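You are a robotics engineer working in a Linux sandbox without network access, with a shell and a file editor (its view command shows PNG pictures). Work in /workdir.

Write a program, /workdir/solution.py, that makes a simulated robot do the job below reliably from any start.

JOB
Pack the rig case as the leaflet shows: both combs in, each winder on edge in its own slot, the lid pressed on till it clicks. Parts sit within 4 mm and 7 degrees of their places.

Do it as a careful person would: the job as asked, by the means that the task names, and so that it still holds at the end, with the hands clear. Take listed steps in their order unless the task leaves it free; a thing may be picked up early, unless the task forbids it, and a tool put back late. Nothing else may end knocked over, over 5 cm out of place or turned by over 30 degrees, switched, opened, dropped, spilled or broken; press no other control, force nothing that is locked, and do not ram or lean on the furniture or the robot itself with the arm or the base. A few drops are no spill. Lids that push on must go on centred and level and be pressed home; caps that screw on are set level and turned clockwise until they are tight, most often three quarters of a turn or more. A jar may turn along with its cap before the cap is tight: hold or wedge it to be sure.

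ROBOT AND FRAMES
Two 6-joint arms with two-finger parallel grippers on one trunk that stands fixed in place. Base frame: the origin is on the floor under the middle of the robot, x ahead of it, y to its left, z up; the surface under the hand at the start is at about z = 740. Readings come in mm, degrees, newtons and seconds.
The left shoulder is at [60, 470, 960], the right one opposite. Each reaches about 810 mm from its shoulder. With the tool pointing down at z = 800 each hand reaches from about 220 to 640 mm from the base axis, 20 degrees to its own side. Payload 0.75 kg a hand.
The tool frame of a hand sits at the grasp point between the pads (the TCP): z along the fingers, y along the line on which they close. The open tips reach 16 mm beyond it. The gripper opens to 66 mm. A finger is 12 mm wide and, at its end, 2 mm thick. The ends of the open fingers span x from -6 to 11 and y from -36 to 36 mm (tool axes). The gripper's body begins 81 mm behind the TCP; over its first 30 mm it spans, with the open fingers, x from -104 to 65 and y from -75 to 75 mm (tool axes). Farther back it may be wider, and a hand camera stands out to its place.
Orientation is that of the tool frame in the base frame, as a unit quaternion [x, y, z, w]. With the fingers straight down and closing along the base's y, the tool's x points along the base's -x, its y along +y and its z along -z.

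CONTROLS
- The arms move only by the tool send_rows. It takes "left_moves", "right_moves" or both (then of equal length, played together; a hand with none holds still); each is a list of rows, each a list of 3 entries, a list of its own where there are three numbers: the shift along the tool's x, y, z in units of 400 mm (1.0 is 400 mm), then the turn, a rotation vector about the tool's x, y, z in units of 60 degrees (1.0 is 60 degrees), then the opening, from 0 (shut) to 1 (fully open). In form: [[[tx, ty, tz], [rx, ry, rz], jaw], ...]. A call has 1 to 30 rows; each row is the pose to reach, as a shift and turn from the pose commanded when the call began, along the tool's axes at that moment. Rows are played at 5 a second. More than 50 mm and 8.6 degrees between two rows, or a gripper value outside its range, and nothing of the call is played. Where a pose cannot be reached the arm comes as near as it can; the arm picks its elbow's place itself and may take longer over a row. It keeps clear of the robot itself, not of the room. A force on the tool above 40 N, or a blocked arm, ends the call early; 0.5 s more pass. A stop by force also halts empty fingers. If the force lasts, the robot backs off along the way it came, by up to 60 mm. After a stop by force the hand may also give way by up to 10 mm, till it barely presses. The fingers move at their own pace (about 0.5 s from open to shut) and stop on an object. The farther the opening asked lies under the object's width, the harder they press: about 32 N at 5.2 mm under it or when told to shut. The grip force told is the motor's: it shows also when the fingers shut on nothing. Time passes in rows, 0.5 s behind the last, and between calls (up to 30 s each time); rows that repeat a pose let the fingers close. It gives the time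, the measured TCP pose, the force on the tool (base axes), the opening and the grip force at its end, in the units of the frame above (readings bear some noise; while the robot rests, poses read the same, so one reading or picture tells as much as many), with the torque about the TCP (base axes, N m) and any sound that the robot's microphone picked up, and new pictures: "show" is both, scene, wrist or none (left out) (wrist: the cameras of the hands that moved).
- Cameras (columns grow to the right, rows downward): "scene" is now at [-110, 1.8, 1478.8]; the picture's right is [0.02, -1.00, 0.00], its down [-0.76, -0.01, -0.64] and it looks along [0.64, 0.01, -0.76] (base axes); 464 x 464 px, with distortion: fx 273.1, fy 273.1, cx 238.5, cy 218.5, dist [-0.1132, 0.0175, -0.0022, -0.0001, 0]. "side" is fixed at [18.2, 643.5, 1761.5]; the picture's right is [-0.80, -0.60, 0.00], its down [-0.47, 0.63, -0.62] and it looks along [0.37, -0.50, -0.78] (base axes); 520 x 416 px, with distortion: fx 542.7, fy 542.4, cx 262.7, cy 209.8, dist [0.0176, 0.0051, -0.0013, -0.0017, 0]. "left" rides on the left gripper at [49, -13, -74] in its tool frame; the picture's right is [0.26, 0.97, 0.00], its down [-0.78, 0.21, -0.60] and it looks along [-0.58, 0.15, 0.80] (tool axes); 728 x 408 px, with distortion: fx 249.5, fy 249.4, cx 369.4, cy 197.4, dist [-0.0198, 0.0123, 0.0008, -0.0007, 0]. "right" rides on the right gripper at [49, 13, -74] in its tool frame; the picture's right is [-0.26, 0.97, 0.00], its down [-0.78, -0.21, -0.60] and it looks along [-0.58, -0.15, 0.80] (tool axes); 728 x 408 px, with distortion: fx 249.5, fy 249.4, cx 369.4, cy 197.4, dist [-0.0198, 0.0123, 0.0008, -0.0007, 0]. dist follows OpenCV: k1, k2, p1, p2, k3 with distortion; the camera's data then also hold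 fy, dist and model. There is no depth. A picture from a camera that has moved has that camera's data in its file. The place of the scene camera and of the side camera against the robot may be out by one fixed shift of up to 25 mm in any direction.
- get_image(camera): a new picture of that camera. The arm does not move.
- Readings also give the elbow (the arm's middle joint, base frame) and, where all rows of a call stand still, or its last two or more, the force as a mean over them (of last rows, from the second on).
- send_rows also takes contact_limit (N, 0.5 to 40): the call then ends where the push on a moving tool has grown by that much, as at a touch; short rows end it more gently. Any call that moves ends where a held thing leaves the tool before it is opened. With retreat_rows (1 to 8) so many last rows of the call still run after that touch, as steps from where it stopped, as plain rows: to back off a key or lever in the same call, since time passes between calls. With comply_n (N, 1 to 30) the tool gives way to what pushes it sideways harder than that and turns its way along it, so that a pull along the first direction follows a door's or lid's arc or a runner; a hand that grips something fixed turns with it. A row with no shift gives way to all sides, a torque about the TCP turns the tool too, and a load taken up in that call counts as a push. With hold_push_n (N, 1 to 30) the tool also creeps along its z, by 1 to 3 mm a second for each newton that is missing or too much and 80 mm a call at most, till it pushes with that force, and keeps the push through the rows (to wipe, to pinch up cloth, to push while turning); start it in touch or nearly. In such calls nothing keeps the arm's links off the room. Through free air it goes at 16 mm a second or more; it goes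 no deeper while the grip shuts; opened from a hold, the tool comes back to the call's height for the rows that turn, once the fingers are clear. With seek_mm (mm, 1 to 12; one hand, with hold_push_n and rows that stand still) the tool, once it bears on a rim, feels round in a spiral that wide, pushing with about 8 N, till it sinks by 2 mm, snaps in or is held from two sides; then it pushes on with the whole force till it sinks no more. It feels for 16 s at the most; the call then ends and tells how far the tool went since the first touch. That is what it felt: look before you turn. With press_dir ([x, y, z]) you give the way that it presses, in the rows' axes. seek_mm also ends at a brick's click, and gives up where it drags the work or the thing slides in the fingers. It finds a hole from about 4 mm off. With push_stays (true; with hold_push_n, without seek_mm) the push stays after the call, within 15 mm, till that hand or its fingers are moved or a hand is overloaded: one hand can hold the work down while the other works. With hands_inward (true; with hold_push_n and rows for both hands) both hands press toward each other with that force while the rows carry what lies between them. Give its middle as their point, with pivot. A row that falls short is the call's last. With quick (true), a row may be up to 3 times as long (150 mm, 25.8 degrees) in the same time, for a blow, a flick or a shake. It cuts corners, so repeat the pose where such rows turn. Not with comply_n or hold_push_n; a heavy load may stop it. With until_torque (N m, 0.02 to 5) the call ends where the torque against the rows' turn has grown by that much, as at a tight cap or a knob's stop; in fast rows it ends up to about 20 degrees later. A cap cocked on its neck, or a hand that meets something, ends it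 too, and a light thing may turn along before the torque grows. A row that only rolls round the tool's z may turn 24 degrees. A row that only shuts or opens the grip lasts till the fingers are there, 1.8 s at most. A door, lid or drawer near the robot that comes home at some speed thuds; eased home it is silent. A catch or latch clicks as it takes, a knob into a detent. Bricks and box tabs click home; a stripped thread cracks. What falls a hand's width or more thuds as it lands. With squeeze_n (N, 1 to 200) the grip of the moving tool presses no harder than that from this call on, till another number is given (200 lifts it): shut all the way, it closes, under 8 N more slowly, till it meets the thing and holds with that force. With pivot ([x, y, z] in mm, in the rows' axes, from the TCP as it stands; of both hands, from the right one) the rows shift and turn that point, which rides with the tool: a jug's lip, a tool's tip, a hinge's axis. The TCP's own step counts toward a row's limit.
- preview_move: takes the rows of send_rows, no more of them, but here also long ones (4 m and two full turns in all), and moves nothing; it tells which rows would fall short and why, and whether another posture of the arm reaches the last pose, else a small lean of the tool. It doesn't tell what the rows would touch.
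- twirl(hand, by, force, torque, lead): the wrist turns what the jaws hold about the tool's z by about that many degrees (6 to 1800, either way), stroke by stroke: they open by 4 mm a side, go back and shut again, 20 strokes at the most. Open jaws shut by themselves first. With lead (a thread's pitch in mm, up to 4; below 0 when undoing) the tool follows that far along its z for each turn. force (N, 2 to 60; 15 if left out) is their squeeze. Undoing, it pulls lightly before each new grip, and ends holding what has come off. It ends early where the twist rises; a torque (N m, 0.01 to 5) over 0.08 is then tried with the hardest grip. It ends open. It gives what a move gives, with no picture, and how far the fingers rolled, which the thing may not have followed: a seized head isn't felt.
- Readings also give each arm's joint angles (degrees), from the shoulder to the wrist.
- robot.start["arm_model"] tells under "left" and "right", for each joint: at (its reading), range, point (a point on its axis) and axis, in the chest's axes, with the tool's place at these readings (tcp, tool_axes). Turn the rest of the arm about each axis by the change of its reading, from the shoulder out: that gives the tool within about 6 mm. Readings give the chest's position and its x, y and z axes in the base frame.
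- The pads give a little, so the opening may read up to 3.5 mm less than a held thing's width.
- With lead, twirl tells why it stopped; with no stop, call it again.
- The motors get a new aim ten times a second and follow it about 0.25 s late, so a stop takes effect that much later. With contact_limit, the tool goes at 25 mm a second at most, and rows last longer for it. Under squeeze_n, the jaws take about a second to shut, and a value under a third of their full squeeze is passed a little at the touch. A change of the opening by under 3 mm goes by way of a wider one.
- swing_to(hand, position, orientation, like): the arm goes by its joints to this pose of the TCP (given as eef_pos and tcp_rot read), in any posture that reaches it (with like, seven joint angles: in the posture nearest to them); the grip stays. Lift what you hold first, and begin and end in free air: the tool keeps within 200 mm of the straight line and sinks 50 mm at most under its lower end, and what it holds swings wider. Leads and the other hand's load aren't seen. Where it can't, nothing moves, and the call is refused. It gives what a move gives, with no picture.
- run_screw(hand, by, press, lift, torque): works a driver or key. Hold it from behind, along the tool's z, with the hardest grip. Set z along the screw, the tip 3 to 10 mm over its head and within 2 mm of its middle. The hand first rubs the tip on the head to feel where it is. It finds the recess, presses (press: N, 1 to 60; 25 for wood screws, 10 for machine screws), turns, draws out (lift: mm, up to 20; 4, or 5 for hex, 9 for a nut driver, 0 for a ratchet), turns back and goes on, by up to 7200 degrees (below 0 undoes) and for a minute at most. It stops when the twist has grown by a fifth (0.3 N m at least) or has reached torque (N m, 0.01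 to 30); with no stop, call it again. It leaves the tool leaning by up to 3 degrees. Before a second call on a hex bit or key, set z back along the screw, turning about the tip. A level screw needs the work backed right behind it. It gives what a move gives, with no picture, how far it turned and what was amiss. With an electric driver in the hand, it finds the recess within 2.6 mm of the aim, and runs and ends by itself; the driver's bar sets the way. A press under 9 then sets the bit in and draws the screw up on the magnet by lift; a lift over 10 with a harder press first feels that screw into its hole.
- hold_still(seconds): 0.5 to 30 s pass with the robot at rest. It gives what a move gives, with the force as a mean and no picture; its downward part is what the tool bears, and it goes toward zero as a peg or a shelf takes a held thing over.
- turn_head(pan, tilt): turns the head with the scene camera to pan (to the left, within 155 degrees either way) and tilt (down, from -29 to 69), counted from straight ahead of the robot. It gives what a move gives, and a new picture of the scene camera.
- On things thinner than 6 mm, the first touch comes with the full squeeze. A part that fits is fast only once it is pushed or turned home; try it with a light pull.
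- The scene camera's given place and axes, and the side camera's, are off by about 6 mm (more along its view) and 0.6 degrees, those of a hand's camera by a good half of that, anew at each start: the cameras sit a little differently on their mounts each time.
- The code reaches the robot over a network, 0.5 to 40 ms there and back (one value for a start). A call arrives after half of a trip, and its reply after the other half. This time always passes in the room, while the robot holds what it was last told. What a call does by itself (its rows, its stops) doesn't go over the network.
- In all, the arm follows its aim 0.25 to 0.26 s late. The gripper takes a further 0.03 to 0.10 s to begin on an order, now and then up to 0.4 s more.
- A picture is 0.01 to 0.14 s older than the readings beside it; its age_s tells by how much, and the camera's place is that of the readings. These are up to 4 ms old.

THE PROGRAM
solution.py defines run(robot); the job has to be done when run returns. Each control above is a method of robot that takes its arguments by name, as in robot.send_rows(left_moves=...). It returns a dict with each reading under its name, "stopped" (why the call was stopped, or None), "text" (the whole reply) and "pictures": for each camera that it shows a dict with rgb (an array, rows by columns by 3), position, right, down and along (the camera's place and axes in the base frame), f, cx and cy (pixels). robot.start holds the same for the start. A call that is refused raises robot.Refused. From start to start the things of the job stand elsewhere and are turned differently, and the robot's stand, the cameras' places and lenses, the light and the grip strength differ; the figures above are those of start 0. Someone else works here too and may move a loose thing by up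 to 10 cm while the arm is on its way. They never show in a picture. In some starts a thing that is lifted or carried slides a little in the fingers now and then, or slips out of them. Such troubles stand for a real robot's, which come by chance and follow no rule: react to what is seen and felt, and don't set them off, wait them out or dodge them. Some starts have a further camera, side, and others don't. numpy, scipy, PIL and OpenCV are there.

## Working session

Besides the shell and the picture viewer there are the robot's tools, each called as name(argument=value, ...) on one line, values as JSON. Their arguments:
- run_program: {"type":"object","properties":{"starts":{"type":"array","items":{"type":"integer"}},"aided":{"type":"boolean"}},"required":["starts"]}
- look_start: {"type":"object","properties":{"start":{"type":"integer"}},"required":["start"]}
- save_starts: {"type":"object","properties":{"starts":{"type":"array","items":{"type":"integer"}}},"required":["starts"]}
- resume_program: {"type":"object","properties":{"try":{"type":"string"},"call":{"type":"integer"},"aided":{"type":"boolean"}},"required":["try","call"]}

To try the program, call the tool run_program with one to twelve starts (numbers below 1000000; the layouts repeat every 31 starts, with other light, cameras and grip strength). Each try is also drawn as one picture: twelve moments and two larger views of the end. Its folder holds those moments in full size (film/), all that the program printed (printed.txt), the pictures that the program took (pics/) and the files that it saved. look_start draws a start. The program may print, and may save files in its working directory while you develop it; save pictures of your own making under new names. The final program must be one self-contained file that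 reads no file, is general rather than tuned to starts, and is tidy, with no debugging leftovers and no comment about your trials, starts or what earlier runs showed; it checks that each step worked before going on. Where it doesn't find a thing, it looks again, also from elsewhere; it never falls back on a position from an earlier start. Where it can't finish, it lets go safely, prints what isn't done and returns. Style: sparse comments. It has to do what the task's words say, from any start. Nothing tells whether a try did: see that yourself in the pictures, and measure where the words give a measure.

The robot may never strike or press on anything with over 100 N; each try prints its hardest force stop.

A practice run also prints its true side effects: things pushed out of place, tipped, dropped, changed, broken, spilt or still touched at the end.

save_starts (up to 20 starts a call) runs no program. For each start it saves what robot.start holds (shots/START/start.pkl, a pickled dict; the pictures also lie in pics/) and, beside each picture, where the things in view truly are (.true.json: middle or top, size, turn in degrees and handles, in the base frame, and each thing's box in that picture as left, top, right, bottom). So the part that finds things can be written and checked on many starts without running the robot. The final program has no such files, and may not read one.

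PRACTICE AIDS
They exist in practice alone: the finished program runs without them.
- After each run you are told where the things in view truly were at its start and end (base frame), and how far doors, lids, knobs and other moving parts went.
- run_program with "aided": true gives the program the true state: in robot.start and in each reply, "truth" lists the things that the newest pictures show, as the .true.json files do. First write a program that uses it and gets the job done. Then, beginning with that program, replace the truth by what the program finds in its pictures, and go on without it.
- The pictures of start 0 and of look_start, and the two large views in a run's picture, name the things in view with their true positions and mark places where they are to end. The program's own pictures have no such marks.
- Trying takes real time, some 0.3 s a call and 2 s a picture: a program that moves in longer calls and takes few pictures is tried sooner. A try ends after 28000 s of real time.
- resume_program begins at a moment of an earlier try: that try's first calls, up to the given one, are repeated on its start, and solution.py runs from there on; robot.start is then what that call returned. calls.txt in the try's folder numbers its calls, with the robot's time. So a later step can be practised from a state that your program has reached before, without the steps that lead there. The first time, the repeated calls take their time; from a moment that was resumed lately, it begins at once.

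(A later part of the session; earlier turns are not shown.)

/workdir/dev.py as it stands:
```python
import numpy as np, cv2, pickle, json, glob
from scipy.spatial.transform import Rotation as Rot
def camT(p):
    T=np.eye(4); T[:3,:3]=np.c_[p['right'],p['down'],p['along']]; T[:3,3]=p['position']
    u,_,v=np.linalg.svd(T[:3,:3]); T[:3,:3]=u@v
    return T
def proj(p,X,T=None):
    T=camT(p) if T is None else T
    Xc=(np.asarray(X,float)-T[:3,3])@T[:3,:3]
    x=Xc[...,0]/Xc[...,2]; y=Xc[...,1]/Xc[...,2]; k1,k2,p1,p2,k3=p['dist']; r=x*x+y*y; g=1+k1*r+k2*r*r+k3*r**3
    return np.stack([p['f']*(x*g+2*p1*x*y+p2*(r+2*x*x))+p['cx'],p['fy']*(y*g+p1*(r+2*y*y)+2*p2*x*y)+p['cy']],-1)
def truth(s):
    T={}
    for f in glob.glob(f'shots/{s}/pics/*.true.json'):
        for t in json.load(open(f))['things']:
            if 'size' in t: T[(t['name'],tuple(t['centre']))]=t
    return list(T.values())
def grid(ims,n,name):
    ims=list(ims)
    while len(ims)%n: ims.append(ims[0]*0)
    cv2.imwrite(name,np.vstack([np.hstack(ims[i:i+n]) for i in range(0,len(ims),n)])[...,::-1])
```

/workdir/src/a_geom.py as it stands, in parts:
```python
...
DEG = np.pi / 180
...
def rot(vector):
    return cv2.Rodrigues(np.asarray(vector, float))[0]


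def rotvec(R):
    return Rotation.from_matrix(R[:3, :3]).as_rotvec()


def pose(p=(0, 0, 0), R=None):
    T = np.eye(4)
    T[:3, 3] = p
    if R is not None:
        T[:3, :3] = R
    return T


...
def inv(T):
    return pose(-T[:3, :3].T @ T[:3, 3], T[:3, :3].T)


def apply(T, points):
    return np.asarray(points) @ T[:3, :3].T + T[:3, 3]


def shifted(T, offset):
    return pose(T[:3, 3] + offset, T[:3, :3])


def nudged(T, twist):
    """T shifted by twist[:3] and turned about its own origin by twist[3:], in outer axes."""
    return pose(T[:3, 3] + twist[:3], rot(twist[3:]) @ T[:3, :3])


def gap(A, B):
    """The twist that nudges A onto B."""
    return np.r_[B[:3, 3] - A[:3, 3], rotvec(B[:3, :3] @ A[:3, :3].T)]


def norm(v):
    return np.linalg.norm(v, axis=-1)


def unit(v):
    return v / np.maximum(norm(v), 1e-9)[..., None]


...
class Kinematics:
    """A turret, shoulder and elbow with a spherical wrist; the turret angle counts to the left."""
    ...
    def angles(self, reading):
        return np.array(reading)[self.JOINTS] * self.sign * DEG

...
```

```bash
cd /workdir; cat runs/005_start5/printed.txt; cat >> dev.py <<'E'
np.set_printoptions(precision=2,suppress=True,linewidth=170)
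exec(open('/workdir/src/a_geom.py').read())
def kin(s):
    d=pickle.load(open(f'/workdir/shots/{s}/start.pkl','rb'))
    return {h:Kinematics(d['arm_model'][h],np.array(d['chest position'])) for h in ('left','right')}
E
python3 -c "
from dev import *
K=kin(5)
L=pickle.load(open('runs/005_start5/log.pkl','rb'))
print(L[2][2]/DEG)
for j in range(6):
    E=[e for e in L if e[0]==f'j{j}']
    q0=E[-1][2][j]
    print(j,'cmd ',np.array([e[2][j]-q0 for e in E])/DEG)
    print('  read',np.array([K['right'].angles(e[3]['right_joint angles'])[j]-q0 for e in E])/DEG)
prev=None
for t,h,q,r in L:
    if t in('hold','cal') and h=='right':
        print(t,np.round(q/DEG).astype(int),''.join('+' if x>0 else '-' for x in q-prev),(K[h].angles(r[h+'_joint angles'])-q)/DEG,r[h+'_ft_force'])
    prev=q
"
```

```text
skip [ 465.8139037  -134.63917737  876.69841201]
skip [499.72573053 -85.82696171 909.94716104]
skip [418.59794705 -97.53220875 897.1410434 ]
skip [434.13725208  56.73039832 894.94869009]
[ 33.05  40.64  62.08  23.03  64.89 115.44]
0 cmd  [-0.15 -0.3  -0.45 -0.6  -0.75 -0.9  -1.05 -1.2  -1.05 -0.9  -0.75 -0.6  -0.45 -0.3  -0.15  0.  ]
  read [ 0.05 -0.25 -0.35 -0.55 -0.65 -0.75 -0.95 -1.05 -1.15 -1.15 -0.95 -0.75 -0.65 -0.55 -0.35 -0.25]
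1 cmd  [-0.5 -1.  -1.5 -2.  -2.5 -3.  -3.5 -4.  -3.5 -3.  -2.5 -2.  -1.5 -1.  -0.5  0. ]
  read [ 0.76  0.76  0.76  0.66  0.36  0.06 -0.64 -1.24 -1.24 -1.34 -1.34 -1.34 -1.24 -0.74 -0.34  0.26]
2 cmd  [-0.6 -1.2 -1.8 -2.4 -3.  -3.6 -4.2 -4.8 -4.2 -3.6 -3.  -2.4 -1.8 -1.2 -0.6  0. ]
  read [ 0.42 -0.48 -1.58 -2.58 -3.08 -3.18 -4.28 -4.38 -4.58 -3.98 -3.38 -3.38 -2.58 -1.48 -0.88 -0.28]
3 cmd  [-0.4 -0.8 -1.2 -1.6 -2.  -2.4 -2.8 -3.2 -2.8 -2.4 -2.  -1.6 -1.2 -0.8 -0.4  0. ]
  read [-0.33 -0.53 -1.03 -1.53 -2.13 -2.13 -2.73 -3.23 -3.23 -2.53 -2.53 -1.73 -1.33 -1.03 -0.93 -0.23]
4 cmd  [-0.4 -0.8 -1.2 -1.6 -2.  -2.4 -2.8 -3.2 -2.8 -2.4 -2.  -1.6 -1.2 -0.8 -0.4  0. ]
  read [ 0.11 -0.39 -0.69 -1.49 -1.49 -2.19 -2.29 -2.49 -2.99 -2.59 -1.79 -1.79 -1.29 -0.59 -0.49  0.11]
5 cmd  [-0.4 -0.8 -1.2 -1.6 -2.  -2.4 -2.8 -3.2 -2.8 -2.4 -2.  -1.6 -1.2 -0.8 -0.4  0. ]
  read [-0.24 -0.24 -0.74 -1.34 -1.74 -2.34 -2.94 -2.94 -2.94 -2.34 -2.14 -1.64 -1.34 -1.04 -0.84 -0.54]
hold [ 33  41  62  23  65 115] ------ [-0.05  1.26  0.12  0.07  0.01 -0.54] [-2.0, 0.2, -0.2]
hold [ 33  41  62  23  65 115] ------ [-0.05  1.26  0.12  0.07  0.01 -0.54] [0.1, -0.7, 0.9]
cal [ 41  44  64   6  73 159] ++-+++ [-0.36 -0.4   1.68 -0.36 -0.82 -0.47] [-11.7, -10.4, 1.6]
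cal [ 30  35  72  18  66 136] --++-- [ 0.11  3.15 -0.39 -0.4   0.34  0.08] [14.3, 9.1, -1.7]
cal [ 43  60  23   4  99 145] ++--++ [-0.05 -0.08  2.66  0.01 -0.78 -0.25] [-13.4, -11.9, -1.4]
cal [ 40  16 106   7  51 129] --++-- [ 0.2   2.83 -0.81 -0.17  0.36  0.33] [8.4, 7.0, -3.5]
cal [ 47  23  94  20  53 121] ++-++- [-0.43 -0.09  1.22 -0.32 -0.29 -0.17] [-7.8, -7.6, -0.2]
cal [28 18 97 23 64 94] --+++- [ 0.15  2.76 -0.33 -0.28 -0.57  0.11] [10.4, 6.6, -3.3]
cal [34 40 74 24 65 90] ++-++- [-0.33  0.24  1.02 -0.16 -0.22  0.11] [-10.4, -7.8, 0.5]
cal [34 25 90 31 65 77] +-+++- [-0.09  2.77 -0.26 -0.27 -0.13 -0.07] [11.7, 5.8, -1.4]
cal [40 36 71 11 71 84] ++--++ [-0.2   0.37  0.78  0.51 -0.35 -0.26] [-10.8, -9.0, 0.5]
cal [ 41  64  18   1 105  80] ++--+- [-0.13  2.59 -3.01  0.17  1.83  0.25] [-6.2, -5.5, 0.7]
cal [41 43 54  3 80 71] +-++-- [-0.16  3.82 -1.19 -0.16  0.99  0.2 ] [13.7, 12.2, -1.7]
cal [44 21 93 12 61 59] +-++-- [-0.04  2.51  0.21 -0.24 -0.1   0.56] [9.5, 8.5, -2.1]
cal [41 44 66 17 78 48] -+-++- [ 0.06 -0.1   1.37 -0.2  -0.67 -0.01] [-10.7, -8.3, 0.5]
cal [39 45 51 13 87 40] -+--+- [ 0.04  0.58  0.88  0.14 -0.19  0.07] [-13.1, -11.7, -0.7]
cal [ 31  49  54  12 103  25] -++-+- [ 0.02 -0.12  1.08  0.09 -1.05  0.1 ] [0.4, -0.2, 2.8]
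cal [ 38  47  50  12 109  24] +--++- [-0.33  1.96  2.26 -0.21 -1.07 -0.09] [-0.4, -0.3, -4.9]
cal [39 36 66 -4 82  7] +-+--- [-0.11  3.25 -0.89  0.03  0.81  0.22] [14.0, 11.4, -1.1]
cal [ 36  63  32 -12 110  -5] -+--+- [ 0.34 -0.99  3.29  0.41 -1.71  0.51] [-17.8, -13.0, 0.7]
cal [ 45  32  72  -5  75 -23] +-++-- [-0.13  2.65 -0.18 -0.09  0.47  0.14] [10.7, 11.5, -0.9]
```

```bash
cd /workdir; python3 -c "
from dev import *
L=pickle.load(open('runs/005_start5/log.pkl','rb'))
g=lambda im:(255*(im/255.)**.6).astype(np.uint8)
ims=[g(r['pictures']['right']['rgb']) for t,h,q,r in L if t=='finger'][:5:2]
ims=[cv2.resize(i,None,fx=1.25,fy=1.25) for i in ims[:2]]+[cv2.resize(g(r['pictures']['right']['rgb'])[::-1,::-1],None,fx=1.25,fy=1.25) for t,h,q,r in L if t=='body']
grid(ims,2,'v/a.png')
"
```

```text
(no output)
```

View /workdir/v/a.png

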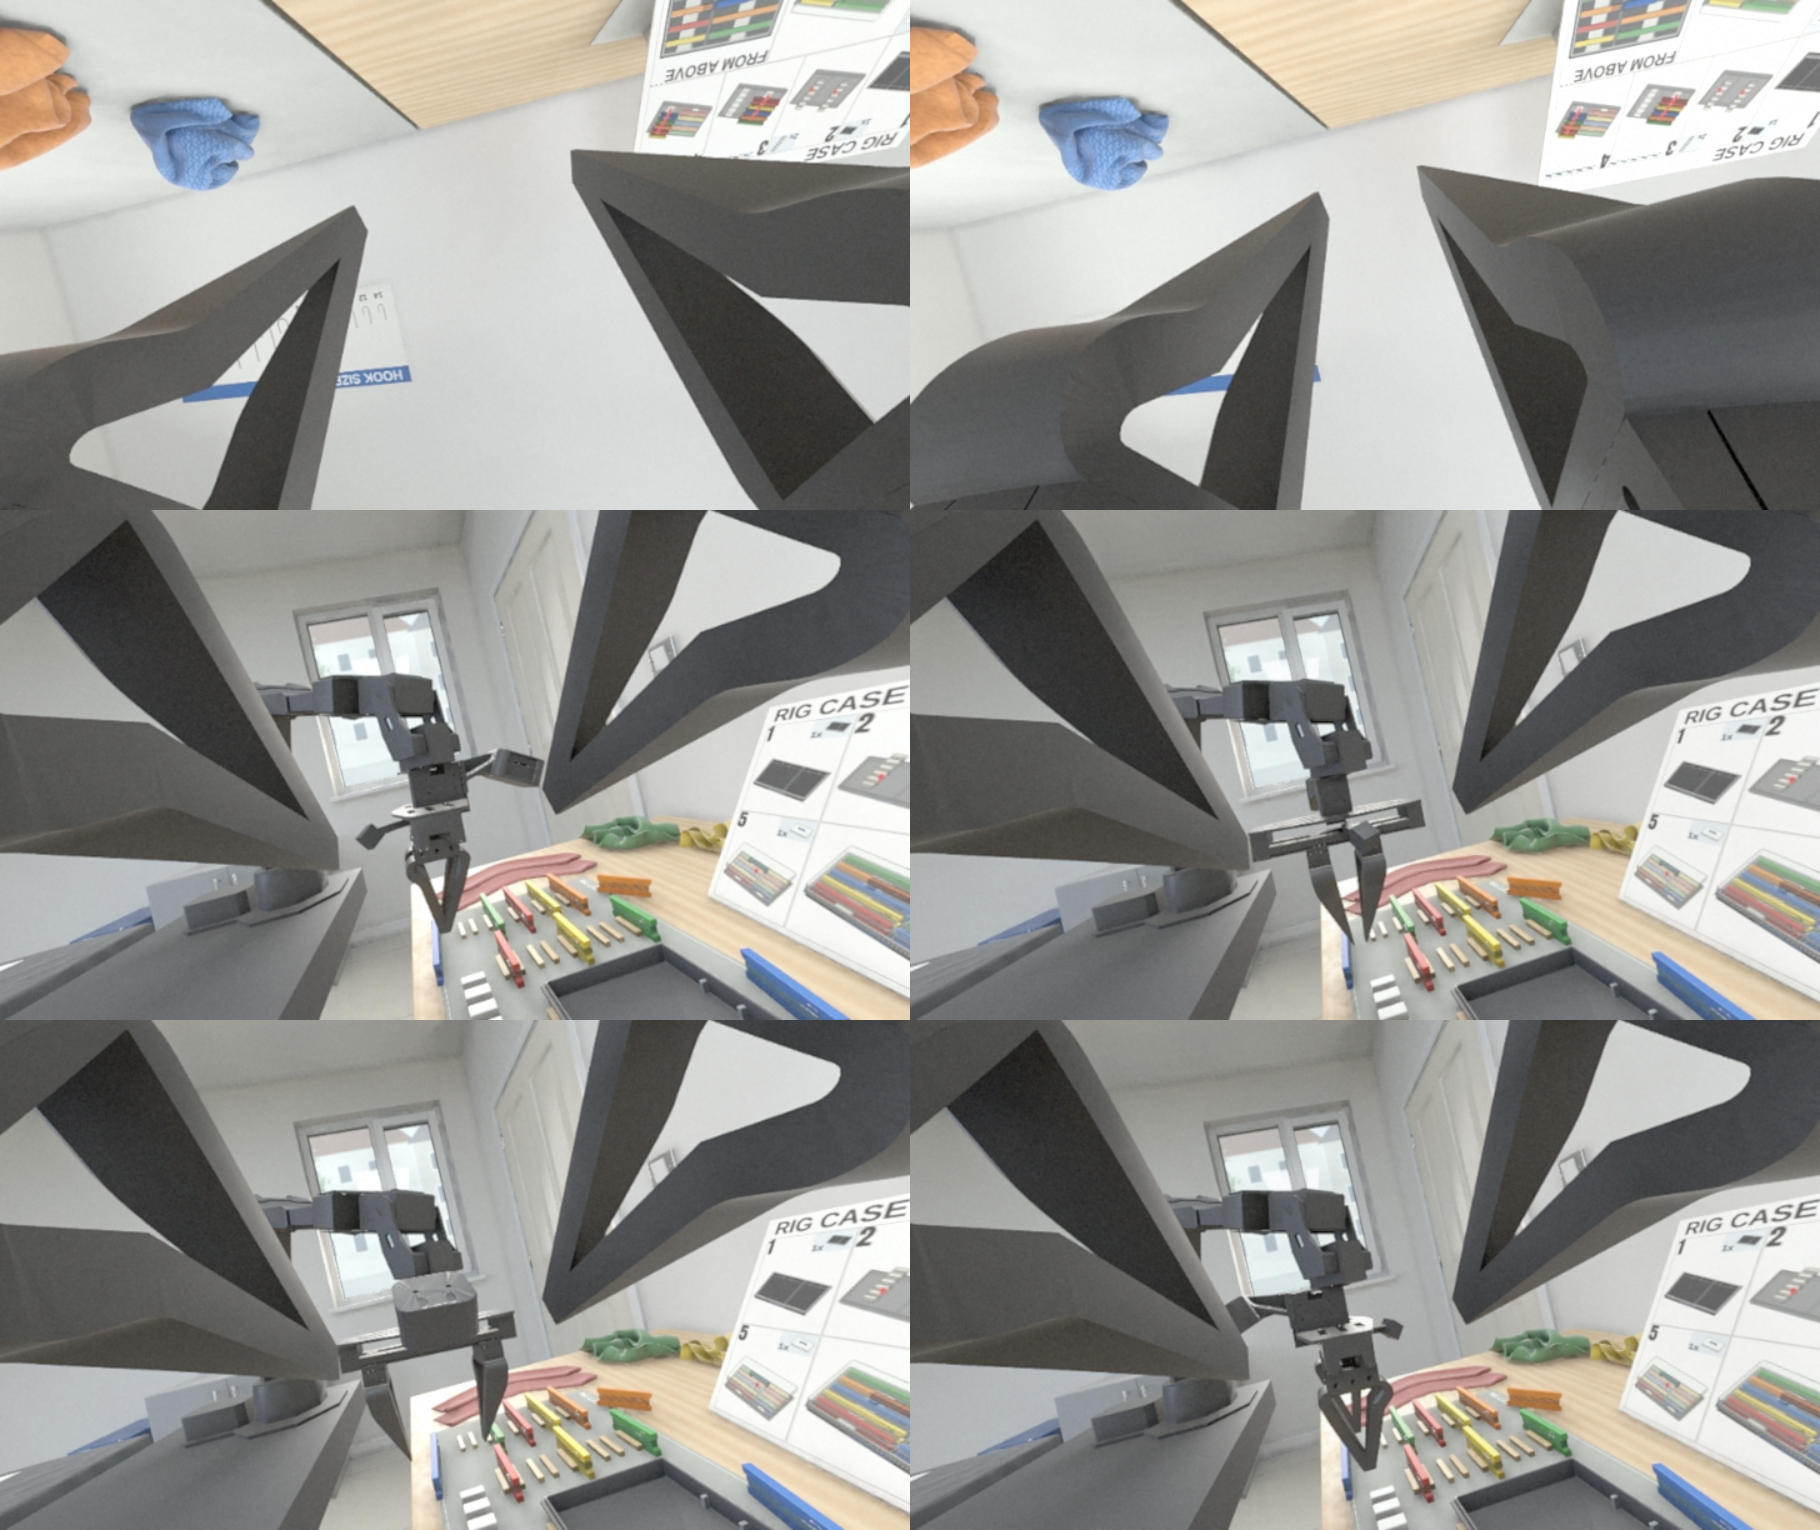

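```bash
cd /workdir; cat > src/b_vision.py <<'E'


# ---------------------------------------------------------------- edge fitting

PAINTS = {
    'none': (90, 90, 90), 'table': (175, 140, 100), 'board': (118, 122, 118), 'line': (190, 192, 188),
    'block': (175, 142, 95), 'case': (48, 49, 53), 'rib': (105, 107, 112), 'comb': (205, 205, 200),
    'lid': (96, 108, 108), 'finger': (32, 32, 32), 'red': (170, 38, 42), 'orange': (220, 112, 40),
    'yellow': (205, 172, 38), 'green': (48, 128, 58), 'blue': (34, 76, 168),
}
PAINT = {name: i for i, name in enumerate(PAINTS)}
OPPONENT = np.array([[1 / 3, 1, .5], [1 / 3, -1, .5], [1 / 3, 0, -1]], np.float32)
SIDE_SHADE = -0.45


def features(rgb):
    """Log brightness, red against green, yellow against blue."""
    return np.log(np.asarray(rgb, np.float32) + 12) @ OPPONENT


LOOKS = features(list(PAINTS.values()))


def box(x, y, z, paint):
    return [min(x), min(y), min(z), max(x), max(y), max(z), PAINT[paint]]


class Shape:
    """A rigid set of boxes with points strewn along their edges."""

    def __init__(self, boxes, step=1.5):
        boxes = np.array(boxes, float)
        self.lo, self.hi, self.paint = boxes[:, :3], boxes[:, 3:6], boxes[:, 6].astype(int)
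        self.extent = np.array([self.lo.min(0), self.hi.max(0)])
        rows = []
        for i, size in enumerate(self.hi - self.lo):
            if self.paint[i] == PAINT['table']:
                continue
            for axis, a, b in itertools.product(range(3), (0, 1), (0, 1)):
                n = int(round(size[axis] / (step if size[axis] < 300 else 2 * step)))
                part = np.tile(np.r_[np.roll([0., a, b], axis), axis, i], (n, 1))
                part[:, axis] = (np.arange(n) + .5) / max(n, 1)
                rows.append(part)
        rows = np.vstack(rows)
        self.fraction, self.box = rows[:, :3], rows[:, 4].astype(int)
        self.points = self.lo[self.box] + self.fraction * (self.hi - self.lo)[self.box]
        self.along = np.eye(3)[rows[:, 3].astype(int)]
        self.faces = (2 * self.fraction - 1) * (1 - self.along)
        self.step = step

    def distance(self, points):
        """Signed distance of points, in the shape's own frame, from its outline box."""
        d = np.maximum(self.extent[0] - points, points - self.extent[1])
        return norm(np.maximum(d, 0)) + np.minimum(d.max(-1), 0)


def slabs(origin, rays, lo, hi):
    step = 1 / np.where(abs(rays) < 1e-7, 1e-7, rays).astype(np.float32).T[:, :, None]
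    a = (lo - origin).astype(np.float32).T[:, None] * step
    b = (hi - origin).astype(np.float32).T[:, None] * step
    enter = np.minimum(a, b)
    near, far = enter.max(0), np.maximum(a, b).min(0)
    return np.where((near <= far) & (far > 0), near, np.inf), enter


def cast(origin, rays, bodies):
    """What each ray meets first among (shape, pose) pairs: distance, paint, body, how far the face looks up."""
    depth, upward = np.full(len(rays), np.inf), np.ones(len(rays))
    paint, owner = np.zeros(len(rays), int), np.full(len(rays), -1)
    for k, (shape, T) in enumerate(bodies):
        o, d = apply(inv(T), origin), rays @ T[:3, :3]
        i = np.flatnonzero(slabs(o, d, shape.extent[:1], shape.extent[1:])[0][:, 0] < depth)
        if not len(i):
            continue
        near, enter = slabs(o, d[i], shape.lo, shape.hi)
        rows, first = np.arange(len(i)), near.argmin(1)
        closer = near[rows, first] < depth[i]
        i, rows, first = i[closer], rows[closer], first[closer]
        depth[i], paint[i], owner[i] = near[rows, first], shape.paint[first], k
        axis = enter[:, rows, first].argmax(0)
        upward[i] = -np.sign(d[i, axis]) * T[2, axis]
    return depth, paint, owner, upward


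class Edges:
    """Model points with their edge direction and the change of colour expected across the edge."""

    def __init__(self, points, along, change, index=None):
        self.points, self.along, self.change, self.index = points, along, change, index
        weight = change * [0.25, 1, 1]
        self.weight = (weight / np.maximum((weight * change).sum(1), 1e-6)[:, None]).astype(np.float32)

    def __len__(self):
        return len(self.points)


class Fit:
    def __init__(self, motion, cov, matched=0, share=0.):
        self.motion, self.cov, self.matched, self.share = motion, cov, matched, share
        self.info, self.pull = np.zeros((6, 6)), np.zeros(6)


class View:
    """One picture with its lens, its camera's pose and the pixels that are not hidden."""

    def __init__(self, picture):
        self.rgb = np.asarray(picture['rgb'], np.float32)
        self.features = features(cv2.GaussianBlur(self.rgb, (0, 0), 0.7))
        self.focal = np.array([picture['f'], picture.get('fy', picture['f'])])
        self.centre = np.array([picture['cx'], picture['cy']])
        self.dist = np.array(picture.get('dist', np.zeros(5)), float)
        u, _, vt = np.linalg.svd(np.c_[picture['right'], picture['down'], picture['along']])
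        self.pose = pose(picture['position'], u @ vt)
        self.clear = np.zeros(self.rgb.shape[:2], np.uint8)
        self.clear[2:-2, 2:-2] = 1

    def project(self, points):
        c = apply(inv(self.pose), points)
        x, y = np.moveaxis(c[..., :2] / np.maximum(c[..., 2:], 1.), -1, 0)
        k1, k2, p1, p2, k3 = self.dist
        r = np.minimum(x * x + y * y, 4)
        gain = 1 + r * (k1 + r * (k2 + r * k3))
        a, b = np.clip(x, -2, 2), np.clip(y, -2, 2)
        bent = [x * gain + 2 * p1 * a * b + p2 * (r + 2 * a * a), y * gain + p1 * (r + 2 * b * b) + 2 * p2 * a * b]
        return np.stack(bent, -1) * self.focal + self.centre

    def rays(self, pixels):
        flat = (np.asarray(pixels, float).reshape(-1, 1, 2) - self.centre) / self.focal
        xy = cv2.undistortPoints(flat, np.eye(3), self.dist)[:, 0]
        return unit(np.c_[xy, np.ones(len(xy))]) @ self.pose[:3, :3].T

    def on_level(self, pixels, z):
        rays, eye = self.rays(pixels), self.pose[:3, 3]
        return eye + rays * ((z - eye[2]) / np.minimum(rays[:, 2], -1e-3))[:, None]

    def shows(self, pixels):
        h, w = self.clear.shape
        return self.clear[np.clip(pixels[..., 1] + .5, 0, h - 1).astype(int),
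                          np.clip(pixels[..., 0] + .5, 0, w - 1).astype(int)] > 0

    def sees(self, points):
        return self.shows(self.project(points)) & ((points - self.pose[:3, 3]) @ self.pose[:3, 2] > 10)

    def hide(self, corners, margin=2):
        """Masks the convex body with these corners."""
        depth = (corners - self.pose[:3, 3]) @ self.pose[:3, 2] - 4
        cuts = [corners[i] + (corners[j] - corners[i]) * depth[i] / (depth[i] - depth[j])
                for i in np.flatnonzero(depth > 0) for j in np.flatnonzero(depth <= 0)]
        if depth.max() > 0:
            hull = cv2.convexHull(np.round(self.project(np.vstack([corners[depth > 0]] + cuts))).astype(np.int32))
            cv2.fillConvexPoly(self.clear, hull, 0)
            cv2.polylines(self.clear, [hull], True, 0, 2 * margin + 1)

    def across(self, points, along):
        """Pixels, unit normals in the picture and pixels per mm along the edge."""
        pixels = self.project(points)
        tangent = self.project(points + along * .5) - pixels
        return pixels, unit(tangent)[:, ::-1] * [1, -1], 2 * norm(tangent)

    def edges(self, body, others=(), spacing=6., reach=700.):
        """The edges of a (shape, pose) pair that should show among the other bodies."""
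        shape, T = body
        eye = self.pose[:3, 3]
        toward = apply(inv(T), eye) - shape.points
        points = apply(T, shape.points)
        i = np.flatnonzero(((shape.faces * toward).max(1) > 0) & (norm(toward) < reach) & self.sees(points))
        points, along = points[i], shape.along[i] @ T[:3, :3].T
        pixels, normals, scale = self.across(points, along)
        keep = np.diff(np.cumsum(scale * shape.step) // spacing, prepend=0) > 0
        if not keep.any():
            return Edges(points[:0], along[:0], points[:0], i[:0])
        i, points, along, pixels, normals = (a[keep] for a in (i, points, along, pixels, normals))
        rays = self.rays(np.vstack([pixels - .6 * normals, pixels + .6 * normals]))
        depth, paint, owner, upward = (a.reshape(2, -1) for a in cast(eye, rays, [body, *others]))
        look = LOOKS[paint].astype(float)
        look[..., 0] += SIDE_SHADE * (1 - np.clip(upward, 0, 1)) * (paint != PAINT['case'])
        change = look[1] - look[0]
        off = depth - norm(points - eye)
        slack = 1.5 + .015 * norm(points - eye)
        keep = ((owner == 0) & (abs(off) < slack)).any(0) & (off.min(0) > -slack)
        keep &= (norm(change) > .25) & (paint != PAINT['lid']).any(0)
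        return Edges(points[keep], along[keep], change[keep], i[keep])

    @staticmethod
    def strip(image, pixels, normals, offsets):
        at = (pixels[:, None] + offsets[..., None] * normals[:, None]).astype(np.float32)
        return cv2.remap(image, at, None, cv2.INTER_LINEAR, borderMode=cv2.BORDER_REPLICATE), at

    def responses(self, edges, pixels, normals, reach):
        """How much each place across each edge looks like that edge, 0 to 1."""
        strip, at = self.strip(self.features, pixels, normals, np.arange(-reach - 1.5, reach + 2)[None])
        step = strip[:, 3:] - strip[:, :-3]
        response = np.einsum('ntc,nc->nt', step, edges.weight)
        scale = np.array([.5, 1, 1], np.float32)
        agree = response * norm(edges.change * scale)[:, None] / (norm(step * scale) + .01)
        shown = self.shows(at)
        response = np.tanh(np.maximum(response - .06, 0) * 2.2) * np.clip(agree * 2 - .5, 0, 1)
        return response, shown[:, 3:] & shown[:, :-3]

    def sharpen(self, pixels, normals, offsets):
        """The steepest place of the colour step near each offset, to a fraction of a pixel."""
        grid = np.arange(-3, 3.1, .5)
        strip = self.strip(self.rgb, pixels, normals, offsets[:, None] + grid)[0]
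        slope = np.einsum('ntc,nc->nt', strip[:, 2:] - strip[:, :-2], strip[:, 9] - strip[:, 3])
        slope = np.maximum(slope - .45 * slope[:, 2:-2].max(1, keepdims=True), 1e-6)
        return offsets + slope @ grid[1:-1] / slope.sum(1)

    def linearise(self, edges, motion, pivot):
        points = apply(motion, edges.points)
        pixels, normals, _ = self.across(points, edges.along @ motion[:3, :3].T)
        shift = ((self.project(points + .1 * np.eye(3)[:, None]) - pixels) * normals).sum(-1).T * 10
        return pixels, normals, np.c_[shift, np.cross(points - apply(motion, pivot), shift)]

    def search(self, edges, pivot, cov):
        """The twist about the pivot that lays the most edges on their like; an annealed random search."""
        pixels, normals, J = self.linearise(edges, np.eye(4), pivot)
        root = np.linalg.cholesky(cov)
        _, sizes, axes = np.linalg.svd(J @ root / np.sqrt(len(J)), full_matrices=False)
        root = root @ axes.T
        A = (J @ root).T.astype(np.float32)
        reach = int(np.clip(3 * np.percentile(norm(A.T), 90), 6, 110))
        response, shown = self.responses(edges, pixels, normals, reach)
        response = np.where(shown, response, 0).astype(np.float32)
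        base = np.arange(len(J)) * (2 * reach + 1)
        random = np.random.default_rng(0)
        z = np.vstack([np.zeros(6), random.normal(size=(2000, 6)) * random.uniform(.4, 1.5, (2000, 1))])
        width = np.clip(.3 * sizes[1], 1.5, 9)
        while True:
            size = 2 * int(round(width * .75)) + 1
            soft = ndimage.uniform_filter1d(ndimage.maximum_filter1d(response, size), size)
            soft = np.where(shown, soft, np.maximum(soft, .25))
            soft[:, [0, -1]] = .1
            at = np.clip(z.astype(np.float32) @ A + (reach + .5), 0, 2 * reach).astype(np.int32)
            score = soft.ravel()[at + base].mean(1) - (z * z).sum(1) * max(.003, .5 / len(J))
            best = z[np.argsort(-score)[:30]]
            if width <= 1.5:
                return root @ best[0]
            jitter = random.normal(size=(750, 6)) * np.minimum(.5, .45 * width / np.maximum(sizes, 1e-6))
            z = np.vstack([best, np.repeat(best, 25, 0) + jitter])
            width *= .7

    def match(self, edges, pixels, normals, width):
        reach = int(2 * width + 1)
        response, shown = self.responses(edges, pixels, normals, reach)
        grid = np.arange(-reach, reach + 1)
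        peaks = response * shown * (response >= ndimage.maximum_filter1d(response, 3))
        peaks[:, [0, -1]] = 0
        k = (peaks * np.exp(-.5 * (grid / (1.3 * width)) ** 2)).argmax(1)
        strength = peaks[np.arange(len(k)), k]
        return self.sharpen(pixels, normals, grid[k]), np.where(strength > .15, strength, 0), shown[:, reach]

    def fit(self, edges_at, pivot, cov, wide=True):
        """The rigid motion of a model, with prior `cov` about `pivot`, that matches the picture.

        edges_at(motion) gives the model's visible edges after such a motion."""
        twist, prior = np.zeros(6), np.linalg.inv(cov)

        def motion():
            return nudged(pose(pivot), twist) @ pose(-pivot)

        if wide:
            edges = edges_at(motion())
            if len(edges) >= 8:
                twist = self.search(edges, pivot, cov)
        for widths in ((5, 3), (2, 1.4, 1.2)) if wide else ((2.5, 1.6, 1.2),):
            edges, start = edges_at(motion()), motion()
            if len(edges) < 8:
                return Fit(np.eye(4), cov)
            for width in widths:
                pixels, normals, J = self.linearise(edges, motion() @ inv(start), apply(start, pivot))
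                offset, strength, shown = self.match(edges, pixels, normals, width)
                step = np.zeros(6)
                for _ in range(4):
                    weight = strength / (1 + ((offset - J @ step) / (.7 * width)) ** 2) ** 2 / 1.5
                    info = J.T @ (J * weight[:, None])
                    step = np.linalg.solve(info + prior, J.T @ (weight * offset) - prior @ twist)
                twist = np.r_[twist[:3] + step[:3], rotvec(rot(step[3:]) @ rot(twist[3:]))]
        good = (strength > 0) & (abs(offset - J @ step) < 1.3)
        result = Fit(motion(), np.linalg.inv(info + prior), good.sum(), good.sum() / max(shown.sum(), 1))
        result.info, result.pull = info, (info + prior) @ twist
        result.edges, result.good = edges, good
        return result

    def locate(self, body, others, cov, wide=True, reach=700.):
        """Corrects the camera's pose against a body that stands fixed."""
        guess = self.pose

        def edges_at(motion):
            self.pose = inv(motion) @ guess
            e = self.edges(body, others, 7., reach)
            self.pose = guess
            return Edges(apply(motion, e.points), e.along @ motion[:3, :3].T, e.change, e.index)

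        result = self.fit(edges_at, guess[:3, 3], cov, wide)
        result.pose = inv(result.motion) @ guess
        return result

    def track(self, body, others, cov, wide=True, spacing=4.):
        """Corrects a body's pose."""
        shape, T = body
        result = self.fit(lambda motion: self.edges((shape, motion @ T), others, spacing), T[:3, 3], cov, wide)
        result.pose = result.motion @ T
        return result


def spread(mm, degrees, R=np.eye(3)):
    """A twist covariance from deviations along and about the axes of R."""
    axes = np.kron(np.eye(2), R[:3, :3])
    return axes @ np.diag(np.r_[np.broadcast_to(mm, 3), np.broadcast_to(degrees, 3) * DEG] ** 2) @ axes.T
E
cat >> dev.py <<'E'
exec(open('/workdir/src/b_vision.py').read())
def draw(v,edges_list,scale=1,gamma=.7,flip=True):
    im=(255*(v.rgb/255.)**gamma).astype(np.uint8)
    im=cv2.resize(im,None,fx=scale,fy=scale,interpolation=cv2.INTER_CUBIC)
    m=cv2.resize(v.clear,None,fx=scale,fy=scale,interpolation=cv2.INTER_NEAREST)==0
    im[m]=im[m]*np.array([1,.8,1])
    for P,col in edges_list:
        for u in (v.project(P)+.5)*scale-.5:
            if abs(u).max()<5000: cv2.circle(im,tuple(np.round(u*8).astype(int).tolist()),8,col,-1,cv2.LINE_AA,3)
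    return np.ascontiguousarray(im[::-1,::-1]) if flip else im
def toolT(r,h): return pose(r[h+'_eef_pos'],Rotation.from_quat(r[h+'_tcp_rot']).as_matrix())
E
python3 -c "
from dev import *
from scipy.optimize import least_squares
L=pickle.load(open('runs/005_start5/log.pkl','rb'))
for h in ('left','right'):
    Ms=[inv(toolT(r,h))@View(r['pictures'][h]).pose for t,hh,q,r in L if h in r['pictures']]
    Ms+=[inv(toolT(r,h))@View(r['pictures'][h]).pose for r in [pickle.load(open(f'shots/{s}/start.pkl','rb')) for s in range(34)]]
    a=np.array([np.r_[M[:3,3],rotvec(M)/DEG] for M in Ms]); print(h,a.mean(0),a.std(0),a[-34:].std(0))
    M=pose(a.mean(0)[:3],rot(a.mean(0)[3:]*DEG)); print(np.array2string(M[:3,:3].T,precision=4))
F=[r for t,h,q,r in L if t=='finger']; print([r['right_grip_width'] for r in F],[r['t'] for r in F])
v=View(F[0]['pictures']['right'])
obs={(66,-1):[(354,206),(367,232),(339,259)],(66,1):[(573,149),(572,181),(601,198)],(30,-1):[(408,192),(419,218),(400,243)],(30,1):[(508,165),(511,196),(527,217)]}
def res(x):
    v.pose=shifted(M,[0,x[9],0])
    return np.concatenate([(v.project((x[:9].reshape(3,3)+[0,w/2,0])*[1,s,1])-(np.array(o)+.5)/1.25+.5).ravel() for (w,s),o in obs.items()])
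r=least_squares(res,np.zeros(10)); print(r.x,r.fun)
print(set((p['f'],p['cx'],p['cy'],tuple(p['dist'])) for s in range(34) for h,p in pickle.load(open(f'shots/{s}/start.pkl','rb'))['pictures'].items() if h in('left','right')))
"
```

```text
left [ 48.35 -12.83 -73.3  -31.15 -23.96  72.46] [0.53 0.6  0.25 0.07 0.07 0.07] [0.5  0.61 0.24 0.08 0.07 0.06]
[[ 0.2557  0.9668 -0.0003]
 [-0.776   0.2051 -0.5965]
 [-0.5766  0.1528  0.8026]]
right [ 48.93  12.96 -74.91 -25.67 -33.39 100.84] [0.74 0.29 0.32 0.07 0.08 0.06] [0.52 0.39 0.35 0.08 0.09 0.05]
[[-0.2569  0.9664  0.0001]
 [-0.7755 -0.206  -0.5968]
 [-0.5767 -0.1534  0.8024]]
[66.1, 50.0, 30.1, 10.1, 0.0, 66.1] [90.0, 90.9, 91.8, 92.8, 93.5, 94.6]
[11.91  0.49 10.81  3.3  -0.55  8.52  6.39  1.64 -8.61 -1.56] [-0.59 -1.11 -0.45 -1.46 -0.23 -1.12 -0.55  1.11  0.43  1.02  0.51  1.12 -0.42 -0.75  0.33 -0.17  0.38  0.69  0.59  0.79  0.12  0.37 -0.26 -0.87]
{(249.5, 369.4, 197.4, (np.float64(-0.0198), np.float64(0.0123), np.float64(0.0008), np.float64(-0.0007), np.float64(0.0)))}
```

```bash
cd /workdir; cat > fing.py <<'E'
from dev import *
from scipy.optimize import least_squares
import time
def lines(g,w):
    xa,xb,z,y0,sa,sya,t,sb,sy,zb=g
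    P=[];A=[];C=[]
    for s in (-1,1):
        m=np.array([1,s,1]); a=np.array([xa,y0+w/2,z]); b=np.array([xb,y0+w/2,z+zb])
        for p,q,n in ((a+np.array([sa,sya,-1])*55,a+np.array([sa,sya,-1])*3,30),(a+(b-a)*.15,a+(b-a)*.85,8),(b+[0,t,0]+np.array([sb,sy,-1])*2,b+[0,t,0]+np.array([sb,sy,-1])*26,20)):
            P.append(np.linspace(p,q,n)*m); A.append(np.tile(unit(q-p)*m,(n,1))); C.append(np.tile([s*1.,0,0],(n,1)))
    return np.vstack(P),np.vstack(A),np.vstack(C)
g=np.array([-2,7,16,0,-.33,0,1,.33,.3,0])
L=pickle.load(open('runs/005_start5/log.pkl','rb'))
items=[(r,'right',10) for t,h,q,r in L if t=='finger' and r['right_grip_width']>25]
for s in range(34):
    r=pickle.load(open(f'shots/{s}/start.pkl','rb')); items+=[(r,'right',2*s),(r,'left',2*s+1)]
V=[]
for r,h,k in items:
    v=View(r['pictures'][h]); v.nom=v.pose=inv(toolT(r,h))@v.pose; v.w=r[h+'_grip_width']; v.k=k; V.append(v)
for v in V[:4]: v.nom=v.pose=V[14].nom
for it in range(4):
    obs=[]
    for v in V:
        P,A,C=lines(g,v.w); v.pose=v.nom
        f=v.fit(lambda m:Edges(apply(m,P),A@m[:3,:3].T,C),v.pose[:3,3],spread(4,.4))
        v.pose=inv(f.motion)@v.nom; v.f=f
        px,n,_=v.across(P,A); o,st,sh=v.match(Edges(P,A,C),px,n,4 if it<2 else 2)
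        obs.append((px+n*o[:,None],n,(st>0)*1.))
    def res(x):
        out=[]
        for v,(u,n,w) in zip(V,obs):
            v.pose=nudged(v.nom,x[10+6*v.k:16+6*v.k]*[1,1,1,DEG,DEG,DEG])
            e=((v.project(lines(x[:10],v.w)[0])-u)*n).sum(1)*w
            out.append(e/np.sqrt(1+(e/(3 if it<2 else 1))**2))
        return np.r_[np.concatenate(out),(x[10:].reshape(-1,6)/[3,3,4,.35,.35,.35]).ravel(),(x[:10]-g)*.01]
    x0=np.r_[g,np.concatenate([gap(v.nom,v.pose)/[1,1,1,DEG,DEG,DEG] for v in V[4:]])]
    n=len(obs[0][0]); S=np.zeros((len(V)*n+68*6+10,len(x0)),bool); S[:len(V)*n,:10]=1;S[-10:,:10]=np.eye(10); S[len(V)*n:-10,10:]=np.eye(68*6)
    for i,v in enumerate(V): S[i*n:i*n+n,10+6*v.k:16+6*v.k]=1
    from scipy.optimize._numdiff import approx_derivative
    x=x0
    for _ in range(5):
        J=approx_derivative(res,x,method='2-point',abs_step=1e-5,sparsity=S).toarray(); r=res(x); x=x-np.linalg.solve(J.T@J,J.T@r)*.7
    res(x); g=x[:10]; m=x[10:].reshape(-1,6); print(np.array2string(g,precision=3),m[::2].mean(0),m[1::2].mean(0),m.std(0),np.percentile([v.f.share for v in V],[0,10,50]))
print(np.sqrt(np.diag(np.linalg.inv(J.T@J)))[:16])
mc=np.array([m[v.k,:3]@v.nom[:3,:3] for v in V[4:]]); print('camera axes',mc.mean(0),mc.std(0),abs(mc).max(0))
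grid([draw(v,[(lines(g,v.w)[0],(0,255,0))]) for v in (V[0],V[2],V[5],V[20])],2,'v/a.png')
E
time python3 fing.py
```

```text
[-1.302  8.545 16.744  0.526 -0.129 -0.044 -0.761  0.217  0.438  0.305] [ 0.21  0.08  0.74 -0.24  0.01  0.26] [-0.22  0.84 -0.73 -0.06 -0.01 -0.31] [2.6  2.28 4.15 0.51 0.38 0.59] [0.18 0.22 0.34]
[-1.357  7.958 14.961 -0.325 -0.309  0.068  3.549  0.209  0.425 -0.203] [ 0.22  0.26  0.64 -0.12 -0.01 -0.  ] [-0.21  0.85 -0.64 -0.05  0.01 -0.03] [2.71 2.34 3.77 0.21 0.2  0.37] [0.46 0.57 0.68]
[-1.833  7.766 15.773 -0.058 -0.355  0.097  2.804  0.205  0.421 -0.055] [ 0.15  0.48  0.83 -0.06 -0.02  0.02] [-0.15  0.52 -0.83 -0.06  0.02 -0.06] [2.67 2.22 3.66 0.19 0.12 0.24] [0.61 0.76 0.86]
[-1.754  7.863 15.543 -0.064 -0.356  0.098  2.707  0.206  0.421 -0.054] [ 0.21  0.53  0.61 -0.05 -0.02  0.04] [-0.2   0.8  -0.6  -0.05  0.02  0.03] [2.71 2.37 3.84 0.19 0.12 0.3 ] [0.64 0.78 0.91]
[0.39 0.4  0.55 0.09 0.   0.   0.4  0.01 0.02 0.16 0.45 0.37 0.61 0.17 0.22 0.15]
camera axes [0.59 0.03 0.02] [2.26 2.35 4.14] [8.54 6.72 8.7 ]
real	0m12.880s
user	0m17.374s
sys	0m0.820s
```

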